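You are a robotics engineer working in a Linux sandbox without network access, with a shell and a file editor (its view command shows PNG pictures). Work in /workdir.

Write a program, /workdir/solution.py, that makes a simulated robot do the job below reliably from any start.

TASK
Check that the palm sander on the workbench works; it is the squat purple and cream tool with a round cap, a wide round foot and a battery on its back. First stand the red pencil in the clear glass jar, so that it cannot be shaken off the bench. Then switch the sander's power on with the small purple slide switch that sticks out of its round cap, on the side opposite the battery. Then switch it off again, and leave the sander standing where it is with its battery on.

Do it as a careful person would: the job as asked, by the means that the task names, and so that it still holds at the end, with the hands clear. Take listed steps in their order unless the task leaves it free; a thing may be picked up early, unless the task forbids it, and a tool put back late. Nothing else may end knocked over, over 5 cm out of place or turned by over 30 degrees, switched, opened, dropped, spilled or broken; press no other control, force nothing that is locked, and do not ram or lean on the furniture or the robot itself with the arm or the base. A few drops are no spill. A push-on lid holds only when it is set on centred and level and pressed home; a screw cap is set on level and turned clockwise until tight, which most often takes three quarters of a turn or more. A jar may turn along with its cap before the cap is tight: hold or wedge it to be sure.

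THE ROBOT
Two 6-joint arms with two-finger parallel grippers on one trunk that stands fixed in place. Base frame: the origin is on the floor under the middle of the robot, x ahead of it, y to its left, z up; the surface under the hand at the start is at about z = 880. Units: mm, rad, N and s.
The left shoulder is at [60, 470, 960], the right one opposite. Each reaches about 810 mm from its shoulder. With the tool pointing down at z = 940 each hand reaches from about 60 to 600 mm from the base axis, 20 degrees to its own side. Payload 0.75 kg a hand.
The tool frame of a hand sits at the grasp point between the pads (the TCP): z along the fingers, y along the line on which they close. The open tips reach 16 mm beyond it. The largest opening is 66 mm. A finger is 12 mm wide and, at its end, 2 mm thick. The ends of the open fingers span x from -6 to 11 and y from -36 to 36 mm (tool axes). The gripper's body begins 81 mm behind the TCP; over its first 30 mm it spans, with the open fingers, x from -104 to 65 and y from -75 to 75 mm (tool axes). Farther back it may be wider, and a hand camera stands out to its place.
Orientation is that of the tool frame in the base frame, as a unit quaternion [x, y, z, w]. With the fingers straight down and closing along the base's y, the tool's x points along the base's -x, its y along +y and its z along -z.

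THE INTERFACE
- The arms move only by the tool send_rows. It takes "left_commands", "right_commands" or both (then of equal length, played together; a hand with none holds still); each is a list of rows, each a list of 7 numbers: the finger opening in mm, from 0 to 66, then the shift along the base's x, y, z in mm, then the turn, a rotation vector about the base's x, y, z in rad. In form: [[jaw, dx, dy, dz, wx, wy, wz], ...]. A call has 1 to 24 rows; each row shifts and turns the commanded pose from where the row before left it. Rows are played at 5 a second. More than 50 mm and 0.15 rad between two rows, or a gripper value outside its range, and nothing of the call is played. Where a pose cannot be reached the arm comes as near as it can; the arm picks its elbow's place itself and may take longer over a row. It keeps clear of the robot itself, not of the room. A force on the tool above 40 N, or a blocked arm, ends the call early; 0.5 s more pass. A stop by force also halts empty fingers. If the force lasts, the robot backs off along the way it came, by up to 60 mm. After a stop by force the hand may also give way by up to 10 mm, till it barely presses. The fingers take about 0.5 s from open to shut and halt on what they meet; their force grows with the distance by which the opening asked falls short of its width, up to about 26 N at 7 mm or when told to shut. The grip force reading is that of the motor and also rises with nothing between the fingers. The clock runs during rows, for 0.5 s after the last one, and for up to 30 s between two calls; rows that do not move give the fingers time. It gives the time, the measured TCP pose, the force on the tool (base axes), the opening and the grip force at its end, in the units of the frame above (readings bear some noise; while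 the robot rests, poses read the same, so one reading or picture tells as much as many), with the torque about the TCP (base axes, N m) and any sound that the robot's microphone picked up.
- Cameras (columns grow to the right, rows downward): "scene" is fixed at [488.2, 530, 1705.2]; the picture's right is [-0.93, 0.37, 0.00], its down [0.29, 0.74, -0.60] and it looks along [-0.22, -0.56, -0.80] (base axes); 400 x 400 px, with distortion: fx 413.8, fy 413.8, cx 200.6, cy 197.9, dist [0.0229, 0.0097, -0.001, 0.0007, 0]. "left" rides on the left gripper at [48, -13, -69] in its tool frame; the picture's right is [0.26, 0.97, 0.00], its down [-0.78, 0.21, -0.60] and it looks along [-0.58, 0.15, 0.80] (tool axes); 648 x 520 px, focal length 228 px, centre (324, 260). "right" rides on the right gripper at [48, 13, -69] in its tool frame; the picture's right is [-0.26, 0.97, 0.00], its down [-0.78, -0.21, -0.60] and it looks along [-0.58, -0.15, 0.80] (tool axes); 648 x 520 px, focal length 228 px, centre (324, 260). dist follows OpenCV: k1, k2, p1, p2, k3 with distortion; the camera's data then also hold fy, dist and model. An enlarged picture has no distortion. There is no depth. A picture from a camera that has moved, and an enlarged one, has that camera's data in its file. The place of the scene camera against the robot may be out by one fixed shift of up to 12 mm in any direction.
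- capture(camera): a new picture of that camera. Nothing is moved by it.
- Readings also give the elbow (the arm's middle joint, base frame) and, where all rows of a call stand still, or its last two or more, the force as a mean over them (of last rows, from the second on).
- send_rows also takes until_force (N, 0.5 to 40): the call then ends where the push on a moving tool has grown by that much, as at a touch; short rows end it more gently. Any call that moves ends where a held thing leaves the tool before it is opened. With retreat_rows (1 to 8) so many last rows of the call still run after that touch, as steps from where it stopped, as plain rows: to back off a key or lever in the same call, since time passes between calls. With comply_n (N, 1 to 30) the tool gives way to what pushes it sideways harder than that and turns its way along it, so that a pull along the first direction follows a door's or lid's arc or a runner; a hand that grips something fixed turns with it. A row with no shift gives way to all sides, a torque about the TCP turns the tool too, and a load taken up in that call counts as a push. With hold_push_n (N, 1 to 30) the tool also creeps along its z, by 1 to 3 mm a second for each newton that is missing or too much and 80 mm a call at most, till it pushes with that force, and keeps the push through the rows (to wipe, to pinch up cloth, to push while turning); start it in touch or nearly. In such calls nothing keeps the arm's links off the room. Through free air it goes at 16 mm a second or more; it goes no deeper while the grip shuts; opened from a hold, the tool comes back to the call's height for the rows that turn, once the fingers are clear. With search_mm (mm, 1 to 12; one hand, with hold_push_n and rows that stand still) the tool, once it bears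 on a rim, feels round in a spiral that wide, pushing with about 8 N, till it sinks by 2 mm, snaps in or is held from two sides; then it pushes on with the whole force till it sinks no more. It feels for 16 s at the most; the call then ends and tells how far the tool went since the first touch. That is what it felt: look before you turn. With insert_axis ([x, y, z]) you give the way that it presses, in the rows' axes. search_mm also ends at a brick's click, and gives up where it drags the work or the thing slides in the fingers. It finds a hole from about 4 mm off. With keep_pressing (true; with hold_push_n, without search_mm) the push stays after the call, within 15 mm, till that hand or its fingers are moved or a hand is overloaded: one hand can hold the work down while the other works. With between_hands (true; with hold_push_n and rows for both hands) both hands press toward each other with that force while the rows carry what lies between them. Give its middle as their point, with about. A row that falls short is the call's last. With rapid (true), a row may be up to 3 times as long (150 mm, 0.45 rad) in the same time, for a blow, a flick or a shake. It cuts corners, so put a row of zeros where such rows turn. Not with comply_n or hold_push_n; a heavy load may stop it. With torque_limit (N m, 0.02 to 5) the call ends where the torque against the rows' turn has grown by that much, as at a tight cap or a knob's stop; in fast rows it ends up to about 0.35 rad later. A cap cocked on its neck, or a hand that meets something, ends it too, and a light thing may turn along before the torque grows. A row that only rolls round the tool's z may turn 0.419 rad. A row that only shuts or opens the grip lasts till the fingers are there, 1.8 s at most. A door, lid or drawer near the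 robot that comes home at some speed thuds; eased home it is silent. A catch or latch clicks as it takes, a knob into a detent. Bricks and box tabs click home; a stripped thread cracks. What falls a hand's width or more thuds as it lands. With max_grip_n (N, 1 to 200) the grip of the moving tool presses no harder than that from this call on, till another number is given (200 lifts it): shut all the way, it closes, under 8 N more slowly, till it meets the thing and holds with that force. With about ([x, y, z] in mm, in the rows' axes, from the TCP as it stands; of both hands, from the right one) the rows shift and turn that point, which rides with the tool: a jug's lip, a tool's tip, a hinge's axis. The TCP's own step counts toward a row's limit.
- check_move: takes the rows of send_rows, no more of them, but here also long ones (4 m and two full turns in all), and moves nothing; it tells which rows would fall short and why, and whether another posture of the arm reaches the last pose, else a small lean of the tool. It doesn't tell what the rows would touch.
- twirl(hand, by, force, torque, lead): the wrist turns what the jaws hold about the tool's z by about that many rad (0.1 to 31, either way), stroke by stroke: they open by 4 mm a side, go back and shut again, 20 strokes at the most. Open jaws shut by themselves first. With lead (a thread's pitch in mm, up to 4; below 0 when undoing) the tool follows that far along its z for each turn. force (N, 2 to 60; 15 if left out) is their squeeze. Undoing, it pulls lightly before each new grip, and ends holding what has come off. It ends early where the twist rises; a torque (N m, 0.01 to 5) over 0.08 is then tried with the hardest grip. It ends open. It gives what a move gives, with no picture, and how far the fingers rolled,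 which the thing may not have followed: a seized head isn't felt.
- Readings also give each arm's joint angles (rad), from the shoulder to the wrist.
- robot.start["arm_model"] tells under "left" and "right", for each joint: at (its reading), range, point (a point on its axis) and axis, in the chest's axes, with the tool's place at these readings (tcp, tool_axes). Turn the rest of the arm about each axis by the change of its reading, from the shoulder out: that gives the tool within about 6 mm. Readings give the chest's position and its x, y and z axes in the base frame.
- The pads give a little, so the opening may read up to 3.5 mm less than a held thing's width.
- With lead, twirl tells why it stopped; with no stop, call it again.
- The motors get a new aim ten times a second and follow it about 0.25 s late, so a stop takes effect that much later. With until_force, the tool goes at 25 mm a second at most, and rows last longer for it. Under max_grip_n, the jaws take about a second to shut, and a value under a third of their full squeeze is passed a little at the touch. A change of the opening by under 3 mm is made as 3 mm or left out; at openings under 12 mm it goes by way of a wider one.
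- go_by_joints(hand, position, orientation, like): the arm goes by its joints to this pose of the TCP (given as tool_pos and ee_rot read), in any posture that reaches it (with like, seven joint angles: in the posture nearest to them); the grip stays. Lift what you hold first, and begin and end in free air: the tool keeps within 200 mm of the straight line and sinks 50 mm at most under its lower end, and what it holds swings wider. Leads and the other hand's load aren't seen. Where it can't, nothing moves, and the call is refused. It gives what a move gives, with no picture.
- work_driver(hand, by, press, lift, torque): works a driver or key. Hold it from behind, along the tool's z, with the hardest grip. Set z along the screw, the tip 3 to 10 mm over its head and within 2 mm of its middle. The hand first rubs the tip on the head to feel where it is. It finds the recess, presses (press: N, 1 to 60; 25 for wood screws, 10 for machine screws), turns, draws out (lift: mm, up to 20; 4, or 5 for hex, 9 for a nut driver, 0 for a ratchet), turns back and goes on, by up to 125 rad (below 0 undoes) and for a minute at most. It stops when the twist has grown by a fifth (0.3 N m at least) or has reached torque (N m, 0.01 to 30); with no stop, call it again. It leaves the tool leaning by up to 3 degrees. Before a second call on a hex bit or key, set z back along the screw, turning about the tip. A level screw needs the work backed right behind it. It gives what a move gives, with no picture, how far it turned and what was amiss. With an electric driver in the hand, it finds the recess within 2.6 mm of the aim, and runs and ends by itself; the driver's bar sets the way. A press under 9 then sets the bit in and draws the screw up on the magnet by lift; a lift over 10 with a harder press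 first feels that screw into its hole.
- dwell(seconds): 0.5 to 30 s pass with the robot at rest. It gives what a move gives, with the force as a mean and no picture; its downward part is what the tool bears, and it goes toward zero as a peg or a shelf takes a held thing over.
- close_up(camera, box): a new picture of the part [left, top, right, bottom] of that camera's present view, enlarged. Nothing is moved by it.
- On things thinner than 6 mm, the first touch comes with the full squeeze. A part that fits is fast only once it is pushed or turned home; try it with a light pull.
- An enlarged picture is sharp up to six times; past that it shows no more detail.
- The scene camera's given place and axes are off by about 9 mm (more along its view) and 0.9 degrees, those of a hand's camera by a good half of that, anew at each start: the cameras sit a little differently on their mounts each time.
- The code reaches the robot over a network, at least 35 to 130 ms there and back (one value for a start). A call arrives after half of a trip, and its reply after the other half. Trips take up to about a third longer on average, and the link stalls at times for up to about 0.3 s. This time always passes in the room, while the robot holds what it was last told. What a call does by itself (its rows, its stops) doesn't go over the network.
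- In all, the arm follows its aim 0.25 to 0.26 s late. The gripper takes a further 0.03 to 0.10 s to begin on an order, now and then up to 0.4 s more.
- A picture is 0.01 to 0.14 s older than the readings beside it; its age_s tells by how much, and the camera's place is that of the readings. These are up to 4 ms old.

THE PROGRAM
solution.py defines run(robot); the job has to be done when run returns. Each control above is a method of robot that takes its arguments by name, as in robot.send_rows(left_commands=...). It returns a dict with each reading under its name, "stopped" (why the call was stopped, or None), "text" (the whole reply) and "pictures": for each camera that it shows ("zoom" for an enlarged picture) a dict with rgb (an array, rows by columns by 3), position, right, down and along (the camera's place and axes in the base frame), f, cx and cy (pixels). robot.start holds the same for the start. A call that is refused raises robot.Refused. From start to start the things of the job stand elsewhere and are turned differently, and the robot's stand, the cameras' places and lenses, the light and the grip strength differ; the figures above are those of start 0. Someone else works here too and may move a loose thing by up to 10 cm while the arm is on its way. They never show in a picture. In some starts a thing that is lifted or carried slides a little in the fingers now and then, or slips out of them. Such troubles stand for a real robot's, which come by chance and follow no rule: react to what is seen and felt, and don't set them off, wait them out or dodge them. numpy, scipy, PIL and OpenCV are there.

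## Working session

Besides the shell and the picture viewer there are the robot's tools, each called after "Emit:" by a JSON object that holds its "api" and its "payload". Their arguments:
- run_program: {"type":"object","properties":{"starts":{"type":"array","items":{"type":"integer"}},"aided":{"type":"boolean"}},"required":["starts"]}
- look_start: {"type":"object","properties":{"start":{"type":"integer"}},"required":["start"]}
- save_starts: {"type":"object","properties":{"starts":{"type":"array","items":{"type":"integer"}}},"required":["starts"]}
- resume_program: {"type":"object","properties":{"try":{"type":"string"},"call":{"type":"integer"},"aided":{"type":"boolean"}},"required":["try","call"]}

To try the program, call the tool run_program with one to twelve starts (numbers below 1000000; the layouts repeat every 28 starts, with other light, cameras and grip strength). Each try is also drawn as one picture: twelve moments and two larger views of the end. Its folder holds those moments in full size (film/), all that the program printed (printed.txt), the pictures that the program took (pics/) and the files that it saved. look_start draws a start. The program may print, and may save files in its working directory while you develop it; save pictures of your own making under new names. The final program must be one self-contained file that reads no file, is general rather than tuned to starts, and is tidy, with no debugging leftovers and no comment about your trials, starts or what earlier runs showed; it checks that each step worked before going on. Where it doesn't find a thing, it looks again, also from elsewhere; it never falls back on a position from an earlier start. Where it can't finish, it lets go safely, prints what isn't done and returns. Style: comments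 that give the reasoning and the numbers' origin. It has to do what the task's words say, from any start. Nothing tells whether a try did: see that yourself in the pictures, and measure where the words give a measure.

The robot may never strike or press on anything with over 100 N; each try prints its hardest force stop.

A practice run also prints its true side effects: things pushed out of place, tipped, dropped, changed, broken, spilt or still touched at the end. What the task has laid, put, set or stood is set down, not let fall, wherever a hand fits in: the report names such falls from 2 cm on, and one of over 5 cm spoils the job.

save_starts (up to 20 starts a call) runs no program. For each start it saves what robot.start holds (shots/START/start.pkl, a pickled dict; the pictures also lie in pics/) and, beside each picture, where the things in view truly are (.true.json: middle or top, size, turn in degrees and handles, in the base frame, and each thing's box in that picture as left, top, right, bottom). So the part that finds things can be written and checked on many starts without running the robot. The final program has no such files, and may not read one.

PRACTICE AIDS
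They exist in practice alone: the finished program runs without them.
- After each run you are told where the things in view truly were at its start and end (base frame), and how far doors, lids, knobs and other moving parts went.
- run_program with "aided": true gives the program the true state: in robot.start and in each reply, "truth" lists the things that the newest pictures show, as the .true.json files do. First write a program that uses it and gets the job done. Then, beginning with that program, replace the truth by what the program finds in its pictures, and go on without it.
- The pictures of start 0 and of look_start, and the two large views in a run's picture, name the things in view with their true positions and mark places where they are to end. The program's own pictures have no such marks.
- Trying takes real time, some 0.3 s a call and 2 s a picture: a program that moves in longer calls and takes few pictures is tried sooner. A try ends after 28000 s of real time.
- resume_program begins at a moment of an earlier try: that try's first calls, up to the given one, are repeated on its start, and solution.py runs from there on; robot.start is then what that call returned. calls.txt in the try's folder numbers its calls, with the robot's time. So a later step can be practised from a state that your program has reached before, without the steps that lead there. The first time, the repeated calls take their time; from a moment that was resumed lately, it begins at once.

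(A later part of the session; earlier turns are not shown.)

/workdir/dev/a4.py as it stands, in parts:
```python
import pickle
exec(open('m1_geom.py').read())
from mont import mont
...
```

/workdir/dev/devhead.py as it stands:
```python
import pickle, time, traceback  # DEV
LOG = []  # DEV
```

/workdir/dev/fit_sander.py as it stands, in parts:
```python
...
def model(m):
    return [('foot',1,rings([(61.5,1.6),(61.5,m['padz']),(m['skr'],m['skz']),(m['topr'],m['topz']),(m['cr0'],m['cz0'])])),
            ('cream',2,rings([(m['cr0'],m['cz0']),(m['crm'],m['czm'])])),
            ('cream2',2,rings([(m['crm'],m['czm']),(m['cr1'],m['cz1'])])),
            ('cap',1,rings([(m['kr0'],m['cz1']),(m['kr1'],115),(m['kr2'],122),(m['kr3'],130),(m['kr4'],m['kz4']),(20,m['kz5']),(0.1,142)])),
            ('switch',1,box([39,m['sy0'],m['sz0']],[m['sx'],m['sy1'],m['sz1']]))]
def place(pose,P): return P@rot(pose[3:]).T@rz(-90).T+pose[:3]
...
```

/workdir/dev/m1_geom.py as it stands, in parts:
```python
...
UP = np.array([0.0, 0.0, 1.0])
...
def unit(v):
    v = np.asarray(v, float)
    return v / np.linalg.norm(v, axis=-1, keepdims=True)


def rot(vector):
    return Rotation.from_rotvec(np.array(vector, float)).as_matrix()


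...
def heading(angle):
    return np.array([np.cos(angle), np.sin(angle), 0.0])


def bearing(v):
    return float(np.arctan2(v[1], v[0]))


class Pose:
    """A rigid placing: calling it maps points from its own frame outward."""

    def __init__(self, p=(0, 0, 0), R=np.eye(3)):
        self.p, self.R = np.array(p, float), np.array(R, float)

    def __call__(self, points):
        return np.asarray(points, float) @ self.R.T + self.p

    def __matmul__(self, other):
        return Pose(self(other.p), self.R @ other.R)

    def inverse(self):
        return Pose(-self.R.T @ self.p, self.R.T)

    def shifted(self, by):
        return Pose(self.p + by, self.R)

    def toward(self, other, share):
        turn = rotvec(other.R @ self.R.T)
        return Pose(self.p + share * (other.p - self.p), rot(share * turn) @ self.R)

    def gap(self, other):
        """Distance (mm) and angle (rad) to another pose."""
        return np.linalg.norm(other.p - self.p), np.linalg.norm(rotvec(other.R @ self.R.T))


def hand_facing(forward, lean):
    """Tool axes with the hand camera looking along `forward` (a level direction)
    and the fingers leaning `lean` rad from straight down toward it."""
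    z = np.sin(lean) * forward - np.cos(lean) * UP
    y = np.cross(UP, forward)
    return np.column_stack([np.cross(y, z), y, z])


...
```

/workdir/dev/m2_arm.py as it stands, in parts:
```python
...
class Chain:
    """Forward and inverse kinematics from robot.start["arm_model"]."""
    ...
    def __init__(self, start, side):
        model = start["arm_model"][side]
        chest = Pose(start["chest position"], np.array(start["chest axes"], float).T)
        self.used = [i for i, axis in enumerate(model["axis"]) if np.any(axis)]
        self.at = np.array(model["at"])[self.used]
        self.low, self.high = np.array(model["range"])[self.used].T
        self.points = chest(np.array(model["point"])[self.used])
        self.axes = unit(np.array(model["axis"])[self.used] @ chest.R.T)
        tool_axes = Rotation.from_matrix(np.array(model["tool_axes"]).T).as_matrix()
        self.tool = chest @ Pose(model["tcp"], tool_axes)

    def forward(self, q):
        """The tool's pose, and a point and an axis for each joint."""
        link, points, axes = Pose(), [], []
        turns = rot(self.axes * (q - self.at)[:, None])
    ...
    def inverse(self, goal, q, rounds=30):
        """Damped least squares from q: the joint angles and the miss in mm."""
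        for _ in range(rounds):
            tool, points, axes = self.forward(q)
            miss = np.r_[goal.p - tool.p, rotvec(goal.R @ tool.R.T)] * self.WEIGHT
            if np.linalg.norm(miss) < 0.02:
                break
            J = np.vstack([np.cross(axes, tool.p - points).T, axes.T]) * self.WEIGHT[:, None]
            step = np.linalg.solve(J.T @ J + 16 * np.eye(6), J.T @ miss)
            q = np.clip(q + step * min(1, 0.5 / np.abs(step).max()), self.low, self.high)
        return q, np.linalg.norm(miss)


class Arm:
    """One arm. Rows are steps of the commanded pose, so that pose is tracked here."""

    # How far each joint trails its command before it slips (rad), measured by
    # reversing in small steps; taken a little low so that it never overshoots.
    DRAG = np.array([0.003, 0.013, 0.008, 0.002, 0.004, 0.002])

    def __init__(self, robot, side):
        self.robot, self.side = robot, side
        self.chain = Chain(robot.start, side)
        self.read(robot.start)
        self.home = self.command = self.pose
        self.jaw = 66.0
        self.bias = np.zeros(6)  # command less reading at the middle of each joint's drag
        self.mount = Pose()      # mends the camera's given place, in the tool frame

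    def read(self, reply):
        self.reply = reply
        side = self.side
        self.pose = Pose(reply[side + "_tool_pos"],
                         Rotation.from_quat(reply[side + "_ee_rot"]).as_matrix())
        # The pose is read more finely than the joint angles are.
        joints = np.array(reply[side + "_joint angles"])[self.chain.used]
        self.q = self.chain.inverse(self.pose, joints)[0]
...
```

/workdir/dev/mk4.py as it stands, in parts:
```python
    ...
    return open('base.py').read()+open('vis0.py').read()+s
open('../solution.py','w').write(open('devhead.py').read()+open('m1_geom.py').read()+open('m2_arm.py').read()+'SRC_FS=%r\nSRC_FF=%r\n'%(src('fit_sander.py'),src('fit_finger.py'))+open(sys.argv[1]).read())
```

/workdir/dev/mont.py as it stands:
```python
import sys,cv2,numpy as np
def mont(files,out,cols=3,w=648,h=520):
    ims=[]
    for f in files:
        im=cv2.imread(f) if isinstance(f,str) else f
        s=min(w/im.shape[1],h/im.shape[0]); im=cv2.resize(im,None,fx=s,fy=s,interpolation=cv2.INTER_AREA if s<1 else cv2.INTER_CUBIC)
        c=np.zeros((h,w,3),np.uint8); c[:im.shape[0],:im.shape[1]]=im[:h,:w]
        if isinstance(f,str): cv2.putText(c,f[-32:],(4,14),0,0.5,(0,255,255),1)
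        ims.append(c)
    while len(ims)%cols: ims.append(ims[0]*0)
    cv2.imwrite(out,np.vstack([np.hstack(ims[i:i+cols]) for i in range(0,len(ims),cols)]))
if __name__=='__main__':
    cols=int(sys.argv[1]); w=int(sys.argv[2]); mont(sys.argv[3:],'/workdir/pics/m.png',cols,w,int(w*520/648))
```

View /workdir/start0/pics/000_scene.png

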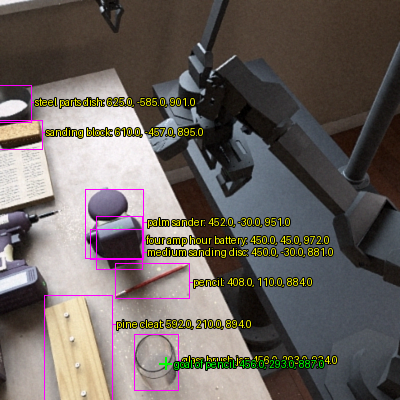

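View /workdir/start0/pics/000_left.png

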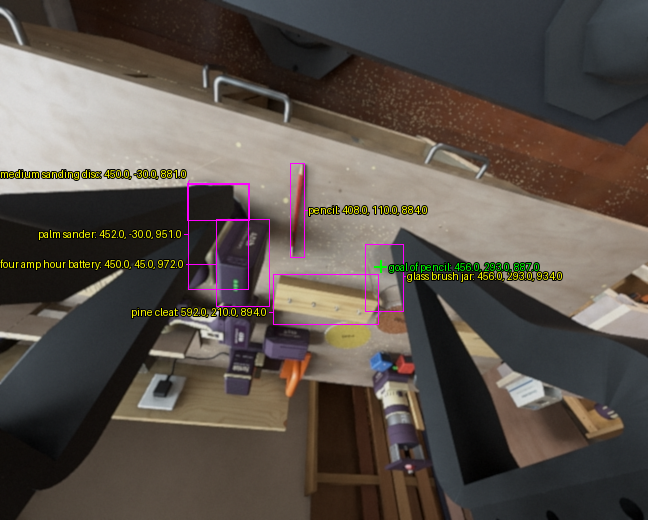

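```bash
cd /workdir/dev; python3 - <<'E'
import re
s=open('m2_arm.py').read()
s=s.replace('''        return q, np.linalg.norm(miss)

''','''        return q, np.linalg.norm(miss)

    def ease(self, q):
        """How far (rad) a posture is from a joint's stop, a straight elbow or a
        straight wrist; near the last two a small step needs a large joint turn."""
        return min(np.min(q - self.low), np.min(self.high - q), q[2] - 0.3, q[4] - 0.25)

    def posture(self, goal):
        """Joint angles for a pose with elbow up and wrist bent down, or None."""
        wrist = goal([0, 0, -self.hand_length])
        if np.linalg.norm(wrist - self.points[1]) > self.span:
            return None
        q = np.array([self.at[0], 0.0, 1.3, 0.0, 1.3, 0.0])
        tool, points, axes = self.forward(q)
        swing = bearing(wrist - points[1]) - bearing(points[4] - points[1])
        q[0] += wrap(swing) * axes[0][2]
        tool, points, axes = self.forward(q)
        upright = tool.R.T @ rot(np.cross(goal.R[:, 2], tool.R[:, 2])) @ goal.R
        q[5] = bearing(upright[:, 0]) * (axes[5] @ tool.R[:, 2])
        for roll in (q[5], -q[5]):
            found, miss = self.inverse(goal, np.clip(np.r_[q[:5], roll], self.low, self.high))
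            if miss < 0.5 and self.ease(found) > 0.12 and abs(found[3]) < 2.2:
                return found
        return None

''',1)
s=s.replace('''        self.tool = chest @ Pose(model["tcp"], tool_axes)
''','''        self.tool = chest @ Pose(model["tcp"], tool_axes)
        shoulder, elbow, wrist = self.points[[1, 2, 4]]
        self.span = np.linalg.norm(elbow - shoulder) + np.linalg.norm(wrist - elbow)
        self.hand_length = np.linalg.norm(self.tool.p - wrist)
''')
open('m2_arm.py','w').write(s)
s=open('m1_geom.py').read()
s=s.replace('''class Pose:''','''def wrap(angle):
    return (angle + np.pi) % (2 * np.pi) - np.pi


class Pose:''',1)
open('m1_geom.py','w').write(s)
E
cat > t_ik.py <<'E'
exec(open('devhead.py').read()+open('m1_geom.py').read()+open('m2_arm.py').read())
np.set_printoptions(precision=2,suppress=True,linewidth=200)
d=pickle.load(open('../shots/1/start.pkl','rb'))
rng=np.random.default_rng(0)
for side in('left','right'):
    C=Chain(d,side); print(C.span,C.hand_length,C.at)
    n=0;ok=0;t=time.time()
    for i in range(400):
        q=rng.uniform([-.3,-.5,.45,-1.5,.4,-2.9],[1.4,1.0,2.2,1.5,2.0,2.9])
        P,pts,_=C.forward(q)
        if P.R[2,2]>0 or P.p[2]<880: continue
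        n+=1; f=C.posture(P)
        if f is not None and np.abs(f-q).max()<0.02: ok+=1
        else: print(q,f)
    print(n,ok,(time.time()-t)/n)
E
python3 t_ik.py
```

```text
605.7985520854897 199.81701629240683 [1.04 0.29 0.78 0.   2.08 1.04]
280 280 0.0015946081706455775
605.8802729391828 199.7086628065994 [ 0.87  0.17  0.95 -0.    2.03  0.87]
[-0.2  -0.44  0.6  -0.98  1.6   0.96] None
265 264 0.0013722266791001806
```

```bash
cd /workdir/dev; python3 mont.py 3 640 ../runs/008_start2/pics/*zoom* 2>/dev/null; ls ../runs/008_start2/pics ../runs/004_start2/pics | head -80
```

```text
../runs/004_start2/pics:
000_left.json
000_left.png
000_right.json
000_right.png
000_scene.json
000_scene.png
001_zoom.json
001_zoom.png
006_right.json
006_right.png
011_right.json
011_right.png
013_right.json
013_right.png
016_right.json
016_right.png
017_zoom.json
017_zoom.png
019_right.json
019_right.png
021_right.json
021_right.png
023_right.json
023_right.png
026_right.json
026_right.png
027_scene.json
027_scene.png

../runs/008_start2/pics:
000_left.json
000_left.png
000_right.json
000_right.png
000_scene.json
000_scene.png
004_zoom.json
004_zoom.png
006_zoom.json
006_zoom.png
011_zoom.json
011_zoom.png
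013_zoom.json
013_zoom.png
015_zoom.json
015_zoom.png
017_zoom.json
017_zoom.png
020_zoom.json
020_zoom.png
022_zoom.json
022_zoom.png
024_zoom.json
024_zoom.png
026_zoom.json
026_zoom.png
029_zoom.json
029_zoom.png
031_zoom.json
031_zoom.png
033_zoom.json
033_zoom.png
035_zoom.json
035_zoom.png
037_zoom.json
037_zoom.png
041_scene.json
041_scene.png
043_scene.json
043_scene.png
045_scene.json
045_scene.png
047_scene.json
047_scene.png
049_scene.json
049_scene.png
```

```bash
cd /workdir/dev; python3 mont.py 3 600 ../runs/008_start2/pics/{011,013,020,024,033}_zoom.png ../runs/004_start2/pics/017_zoom.png
```

```text
(no output)
```

View /workdir/pics/m.png

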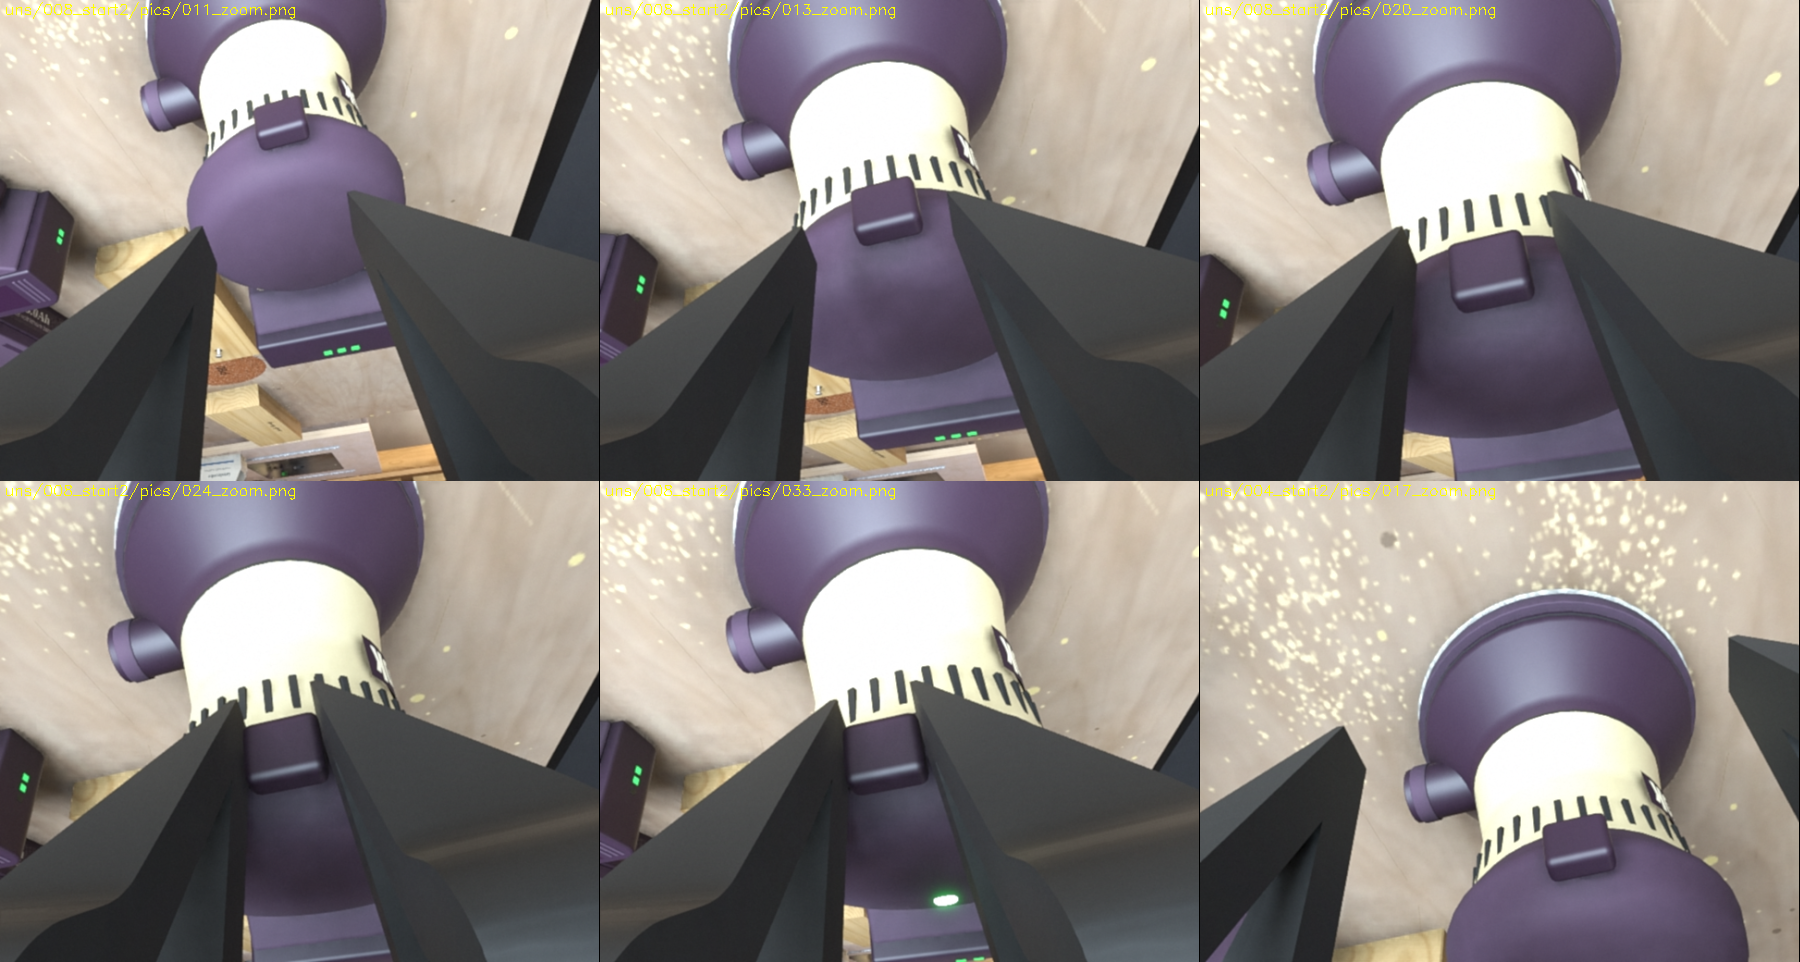

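```bash
cd /workdir/dev; cat > m4_plan.py <<'E'


# ---------------------------------------------------------------- room for the hand

PENCIL_LENGTH, PENCIL_RADIUS = 172.0, 4.0
JAR_RADIUS, JAR_HEIGHT, JAR_FLOOR = 36.0, 108.0, 7.0
TIP = np.array([3.0, 0.0, 16.0])  # between the ends of the fingers, in the tool frame

# Blocks that enclose the gripper, as (low, high) corners in the tool frame: rail,
# camera (either hand's), its stalk, side housing, its stalk, motor and wrist.
HAND_BLOCKS = [((-19, -75, -100), (25, 75, -74)), ((42, -25, -90), (66, 25, -64)),
               ((25, -19, -88), (42, 19, -76)), ((-104, -26, -135), (-55, 26, -86)),
               ((-55, -12, -125), (-30, 12, -100)), ((-32, -22, -140), (25, 22, -100)),
               ((-38, -38, -235), (38, 38, -140))]
# Sections of a finger: tool z, from x, to x, and from y, to y beyond half the opening.
FINGER = np.array([[16, -2, 8, 0, 1.6], [-20, -14.5, 15.1, 3.3, 17.7],
                   [-48, -25, 26, 6, 25], [-74, -18, 20, 8, 27]])


def block(low, high, step=16):
    grid = [np.linspace(a, b, int((b - a) / step) + 2) for a, b in zip(low, high)]
    points = np.stack(np.meshgrid(*grid), -1).reshape(-1, 3)
    return points[np.any((points == low) | (points == high), axis=1)]


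HAND = np.concatenate([block(*b) for b in HAND_BLOCKS])


def finger_points(opening, side, depths):
    """The four corners of a finger's section at each of these tool z."""
    x0, x1, y0, y1 = (np.interp(-np.asarray(depths), -FINGER[:, 0], c) for c in FINGER.T[1:])
    return np.concatenate([np.column_stack([x, side * (opening / 2 + y), depths])
                           for x in (x0, x1) for y in (y0, y1)])


def hand_points(opening):
    depths = np.arange(16, -75, -9)
    return np.concatenate([HAND] + [finger_points(opening, side, depths) for side in (1, -1)])


def outside(*excess):
    """Signed distance to a box or cylinder, from how far each bound is passed."""
    excess = np.stack(excess)
    return np.linalg.norm(np.maximum(excess, 0), axis=0) + np.minimum(excess.max(0), 0)


class Bench:
    """Where the things of the job were last seen."""

    def __init__(self):
        self.sander = None  # Pose: middle of the foot, x toward the switch
        self.jar = None     # middle of the jar's underside
        self.pencil = None  # its two ends

    def distance(self, points):
        """From each point to the nearer of sander and jar."""
        gaps = [np.full(points.shape[:-1], 200.0)]
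        if self.sander is not None:
            x, y, z = np.moveaxis(self.sander.inverse()(points), -1, 0)
            r = np.hypot(x, y)
            gaps += [outside(r - 62, z - 15), outside(r - 52, z - 30), outside(r - 45, z - 142),
                     outside(abs(x + 68) - 33, abs(y) - 36, abs(z - 92) - 56),  # battery
                     outside(abs(x) - 14, abs(y - 45) - 22, z - 55)]           # dust port
        if self.jar is not None:
            x, y, z = np.moveaxis(points - self.jar, -1, 0)
            gaps.append(outside(np.hypot(x, y) - JAR_RADIUS, z - JAR_HEIGHT))
        return np.min(gaps, axis=0)

    def room(self, poses, points):
        """The least clearance of these tool points over these poses. A point's place
        is the less sure the farther it is from the tips: 0.06 per mm covers 3.5 degrees."""
        doubt = 0.06 * np.linalg.norm(points - TIP, axis=1)
        return min(np.min(self.distance(pose(points)) - doubt) for pose in poses)


def with_point_at(axes, point, place):
    """The tool pose with these axes that puts a tool point at a place."""
    return Pose(place - axes @ point, axes)


class Hold:
    """A way to hold the pencil: `length` mm from its lower end, which points to the
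    camera's side and `slant` rad ahead, so the hand stays above the jar's rim."""

    PINCH = TIP - [0, 0, PENCIL_RADIUS]

    def __init__(self, length, slant):
        self.length, self.slant = length, slant
        self.way = np.array([np.cos(slant), 0, np.sin(slant)])
        self.end = self.PINCH + length * self.way
        self.points = self.end - np.linspace(0, PENCIL_LENGTH, 18)[:, None] * self.way


def plan_pick(chain, bench, lengths, slants):
    """Ways to pinch the lying pencil, best first: (worth, hold, pose)."""
    hand, found = hand_points(JAW_PENCIL), []
    for lower, upper in (bench.pencil, bench.pencil[::-1]):
        along = unit(upper - lower)
        for length in lengths:
            for slant in slants:
                hold = Hold(length, slant)
                pose = with_point_at(hand_facing(along, -slant), hold.end, lower)
                path = [pose.shifted(height * UP) for height in (0, 30, 60, 100, 150)]
                room = bench.room(path, hand)
                if room < 3:
                    continue
                postures = [chain.posture(p) for p in (path[0], path[-1])]
                if any(q is None for q in postures):
                    continue
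                ease = min(chain.ease(q) for q in postures)
                found.append((min(room, 25) + 30 * min(ease, 0.5) + 30 * slant, hold, pose, room, ease))
    return sorted(found, key=lambda way: -way[0])


def plan_insertion(chain, bench, hold):
    """Poses that stand the held pencil in the jar: back from it, above it and in it."""
    hand, best = hand_points(2 * PENCIL_RADIUS), None
    everything = np.concatenate([hand, hold.points])
    for tilt in np.radians([0, 8, 16]):
        for angle in np.radians(np.arange(-150, 151, 15)):
            forward = heading(angle)
            axes = hand_facing(forward, np.pi / 2 - hold.slant - tilt)
            down = axes @ hold.way
            # The pencil crosses the jar's axis at half height.
            depth = JAR_HEIGHT - JAR_FLOOR
            foot = bench.jar + UP * (JAR_FLOOR + depth / 2) + down * depth / 2 / np.cos(tilt)
            inside = with_point_at(axes, hold.end, foot)
            above = inside.shifted(-down * (depth + 25) / np.cos(tilt))
            back = above.shifted(-110 * forward)
            room = min(bench.room([inside], hand),
                       bench.room([back, back.toward(above, 0.5), above], everything))
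            if room < 3:
                continue
            postures = [chain.posture(p) for p in (back, above, inside)]
            if any(q is None for q in postures):
                continue
            ease = min(chain.ease(q) for q in postures)
            swing = np.abs(np.diff(postures, axis=0)).max()
            worth = min(room, 20) + 40 * min(ease, 0.5) - 30 * tilt - 10 * swing
            if best is None or worth > best[0]:
                best = (worth, back, above, inside, room, ease, tilt, angle, postures)
    return best


JAW_PENCIL = 30.0
E
cat > lay.py <<'E'
import json
def layout(s):
    th={}
    for c in ['scene','left','right']:
        for t in json.load(open(f'/workdir/shots/{s}/pics/000_{c}.true.json'))['things']:
            if t['name']=='four amp hour battery' and t['centre'][2]<950: continue
            th[t['name']]=t
    return th
def bench_of(th):
    B=Bench()
    c=np.array(th['palm sander']['centre'])-[2,0,0]; c[2]=880
    B.sander=Pose(c,rot([0,0,np.radians(th['palm sander']['yaw'])]))
    B.jar=np.r_[th['glass brush jar']['centre'][:2],880.]
    p=th['pencil']; h=heading(np.radians(p['yaw']))*86; B.pencil=np.array([p['centre']-h,p['centre']+h])
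    return B
E
cat > t_plan.py <<'E'
exec(''.join(open(f).read() for f in('devhead.py','m1_geom.py','m2_arm.py','m4_plan.py','lay.py')))
np.set_printoptions(precision=2,suppress=True,linewidth=200)
for s in range(28):
    d=pickle.load(open(f'../shots/{s}/start.pkl','rb')); C=Chain(d,'left'); B=bench_of(layout(s))
    t=time.time(); W=plan_pick(C,B,(145,135,125),np.radians([25,15,5,-5]))
    if not W: print(s,'NONE'); continue
    w,h,p,room,ease=W[0]; t1=time.time()-t
    I=plan_insertion(C,B,h)
    print(s,len(W),'len',h.length,'sl',round(np.degrees(h.slant)),'at',p.p[:2].round(),'room %.0f ease %.2f'%(room,ease),C.posture(p),'|',I and ('room %.0f ease %.2f tilt %.0f az %.0f'%(I[4],I[5],np.degrees(I[6]),np.degrees(I[7])),I[8][0]),'%.1f %.1f'%(t1,time.time()-t))
E
python3 t_plan.py
```

```text
0 10 len 145 sl 25 at [341. 105.] room 34 ease 0.68 [ 1.08  0.35  1.74 -0.5   0.93 -1.71] | ('room 16 ease 0.52 tilt 0 az 30', array([ 1.18, -0.02,  1.62, -1.13,  1.67,  1.66])) 0.0 0.4
1 12 len 125 sl 25 at [328. 128.] room 42 ease 0.33 [0.83 0.17 2.01 0.3  0.58 2.53] | ('room 17 ease 0.50 tilt 0 az 30', array([ 1.23,  0.07,  1.58, -1.12,  1.7 ,  1.72])) 0.0 0.4
2 23 len 145 sl 25 at [271. 262.] room 127 ease 0.37 [ 0.98 -0.2   2.46 -0.53  0.62 -1.98] | ('room 16 ease 0.60 tilt 0 az -105', array([ 0.23,  0.18,  1.37,  1.13,  1.6 , -1.57])) 0.1 0.3
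3 13 len 135 sl 25 at [282.  96.] room 22 ease 0.40 [0.92 0.19 1.98 0.41 0.65 2.24] | ('room 17 ease 0.54 tilt 0 az 15', array([ 1.4 ,  0.25,  1.31, -1.13,  1.66,  1.6 ])) 0.0 0.3
4 13 len 145 sl 25 at [313. 158.] room 23 ease 0.50 [0.72 0.14 2.05 0.52 0.75 1.85] | ('room 16 ease 0.50 tilt 0 az -105', array([ 0.16,  0.33,  1.16,  1.14,  1.7 , -1.54])) 0.1 0.2
5 18 len 145 sl 25 at [334. 366.] room 174 ease 0.23 [ 0.27 -0.26  2.52  0.29  0.48  2.58] | ('room 16 ease 0.57 tilt 0 az 15', array([ 1.35,  0.22,  1.31, -1.13,  1.63,  1.56])) 0.1 0.3
6 12 len 145 sl 25 at [360. 275.] room 56 ease 0.58 [0.36 0.06 2.16 0.56 0.83 1.6 ] | ('room 16 ease 0.49 tilt 0 az -105', array([ 0.08, -0.17,  1.8 ,  1.12,  1.71, -1.7 ])) 0.0 0.6
7 20 len 145 sl 25 at [263. 154.] room 81 ease 0.44 [0.83 0.05 2.17 0.52 0.69 1.93] | ('room 16 ease 0.57 tilt 0 az -75', array([-0.34, -0.13,  1.75,  1.13,  1.62, -1.65])) 0.1 0.5
8 15 len 135 sl 25 at [321. 110.] room 13 ease 0.51 [0.8  0.25 1.89 0.48 0.76 1.99] | ('room 17 ease 0.62 tilt 0 az 15', array([ 1.32,  0.21,  1.37, -1.13,  1.58,  1.58])) 0.1 0.2
9 12 len 145 sl 25 at [233. 106.] room 89 ease 0.51 [ 1.32  0.37  1.7  -0.42  1.27 -1.02] | ('room 16 ease 0.54 tilt 0 az 15', array([ 1.41,  0.12,  1.45, -1.13,  1.66,  1.62])) 0.0 0.3
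10 24 len 145 sl 25 at [296. 265.] room 25 ease 0.68 [ 0.98  0.05  2.17 -0.5   1.06 -1.13] | ('room 16 ease 0.55 tilt 0 az -105', array([ 0.17,  0.04,  1.55,  1.13,  1.64, -1.63])) 0.1 0.3
11 10 len 125 sl 15 at [430. 147.] room 26 ease 0.69 [0.64 0.42 1.56 0.22 0.98 2.26] | ('room 18 ease 0.62 tilt 0 az 30', array([ 1.1 ,  0.15,  1.59, -1.3 ,  1.58,  1.75])) 0.0 0.3
12 12 len 145 sl 25 at [282. 307.] room 167 ease 0.27 [ 0.5  -0.31  2.57  0.37  0.52  2.41] | ('room 16 ease 0.57 tilt 0 az -105', array([ 0.21,  0.22,  1.32,  1.13,  1.63, -1.56])) 0.0 0.2
13 8 len 125 sl 5 at [304.  60.] room 54 ease 0.41 [ 1.06  0.53  1.35 -0.06  1.32 -0.74] | ('room 11 ease 0.55 tilt 0 az 15', array([ 1.42,  0.19,  1.66, -1.46,  1.65,  1.86])) 0.1 0.3
14 13 len 145 sl 25 at [278. 257.] room 63 ease 0.49 [ 0.53 -0.13  2.38  0.57  0.74  1.7 ] | ('room 16 ease 0.69 tilt 0 az -90', array([ 0.04, -0.12,  1.74,  1.14,  1.51, -1.6 ])) 0.0 0.3
15 12 len 145 sl 25 at [305. 249.] room 60 ease 0.46 [ 0.52 -0.06  2.31  0.56  0.71  1.78] | ('room 16 ease 0.49 tilt 0 az 15', array([ 1.45,  0.17,  1.38, -1.13,  1.71,  1.61])) 0.0 0.3
16 12 len 145 sl 25 at [374. 252.] room 75 ease 0.70 [0.39 0.17 2.01 0.54 0.95 1.45] | ('room 16 ease 0.58 tilt 0 az 15', array([ 1.33,  0.3 ,  1.21, -1.14,  1.62,  1.52])) 0.0 0.2
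17 13 len 145 sl 25 at [406. 288.] room 106 ease 0.57 [0.28 0.31 1.79 0.45 1.21 1.07] | ('room 16 ease 0.56 tilt 0 az -105', array([ 0.19,  0.17,  1.39,  1.13,  1.64, -1.59])) 0.0 0.2
18 17 len 145 sl 25 at [342. 257.] room 29 ease 0.74 [0.41 0.14 2.05 0.52 1.02 1.27] | ('room 16 ease 0.56 tilt 0 az 15', array([ 1.39,  0.11,  1.47, -1.13,  1.64,  1.61])) 0.1 0.3
19 1 len 145 sl 5 at [493. 236.] room 3 ease 0.39 [0.46 0.57 1.29 0.08 1.32 1.07] | ('room 16 ease 0.60 tilt 0 az -60', array([-0.58, -0.12,  1.98,  1.47,  1.6 , -1.86])) 0.0 0.4
20 13 len 125 sl 25 at [247. 176.] room 69 ease 0.43 [ 1.19  0.28  1.84 -0.34  1.33 -0.74] | ('room 17 ease 0.57 tilt 0 az 15', array([ 1.43, -0.24,  1.93, -1.12,  1.63,  1.73])) 0.0 0.6
21 12 len 125 sl 25 at [296. 188.] room 51 ease 0.48 [ 1.07  0.3   1.81 -0.39  1.28 -0.88] | ('room 17 ease 0.62 tilt 0 az 30', array([ 1.11, -0.18,  1.87, -1.13,  1.58,  1.7 ])) 0.0 0.5
22 24 len 145 sl 25 at [398. 240.] room 74 ease 0.58 [0.39 0.35 1.73 0.46 1.2  1.14] | ('room 16 ease 0.69 tilt 0 az -90', array([ 0.18,  0.3 ,  1.19,  1.12,  1.44, -1.43])) 0.1 0.2
23 7 len 135 sl 5 at [418. 117.] room 20 ease 0.46 [0.74 0.57 1.29 0.09 1.26 1.75] | ('room 17 ease 0.60 tilt 0 az -75', array([-0.32, -0.28,  2.18,  1.47,  1.6 , -1.9 ])) 0.0 0.6
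24 24 len 145 sl 25 at [299. 192.] room 73 ease 0.51 [ 1.07  0.29  1.83 -0.41  1.26 -0.92] | ('room 16 ease 0.54 tilt 0 az 15', array([ 1.34,  0.42,  1.01, -1.14,  1.66,  1.46])) 0.1 0.2
25 5 len 135 sl -5 at [320.  83.] room 23 ease 0.61 [ 0.95  0.42  1.54  0.07  1.13 -0.89] | ('room 13 ease 0.53 tilt 0 az -90', array([-0.07,  0.1 ,  1.88,  1.62,  1.67, -1.98])) 0.0 0.3
26 11 len 145 sl 25 at [275. 290.] room 46 ease 0.49 [ 0.43 -0.2   2.47  0.58  0.74  1.69] | ('room 16 ease 0.57 tilt 0 az -90', array([-0.08, -0.18,  1.8 ,  1.13,  1.63, -1.65])) 0.0 0.5
27 15 len 135 sl 25 at [340.  94.] room 26 ease 0.74 [0.76 0.39 1.67 0.5  0.99 1.65] | ('room 17 ease 0.62 tilt 0 az -90', array([-0.01,  0.22,  1.35,  1.13,  1.58, -1.57])) 0.1 0.2
```

```bash
cd /workdir; python3 - <<'E'
import json,glob,collections
D=collections.defaultdict(set)
for s in range(28):
    th={}
    for c in ['scene','left','right']:
        for t in json.load(open(f'shots/{s}/pics/000_{c}.true.json'))['things']: th[t['name'],t['centre'][2]]=t
    sx=[t for (n,_),t in th.items() if n=='palm sander'][0]['centre']
    for (n,_),t in th.items():
        if n not in('pencil','glass brush jar'): D[n].add((round(t['centre'][0]-sx[0]+2,-1),round(t['centre'][1]-sx[1],-1),tuple(t['size']),t['yaw'],tuple(t['foot_top_z'])))
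for n in D: print(n,list(D[n])[:3])
E
cd dev; python3 mont.py 4 480 ../shots/{1,5,6,12,17,20,22,23,25,19,9,14}/pics/000_scene.png
```

```text
Traceback (most recent call last):
  File "<stdin>", line 9, in <module>
KeyError: 'size'
```

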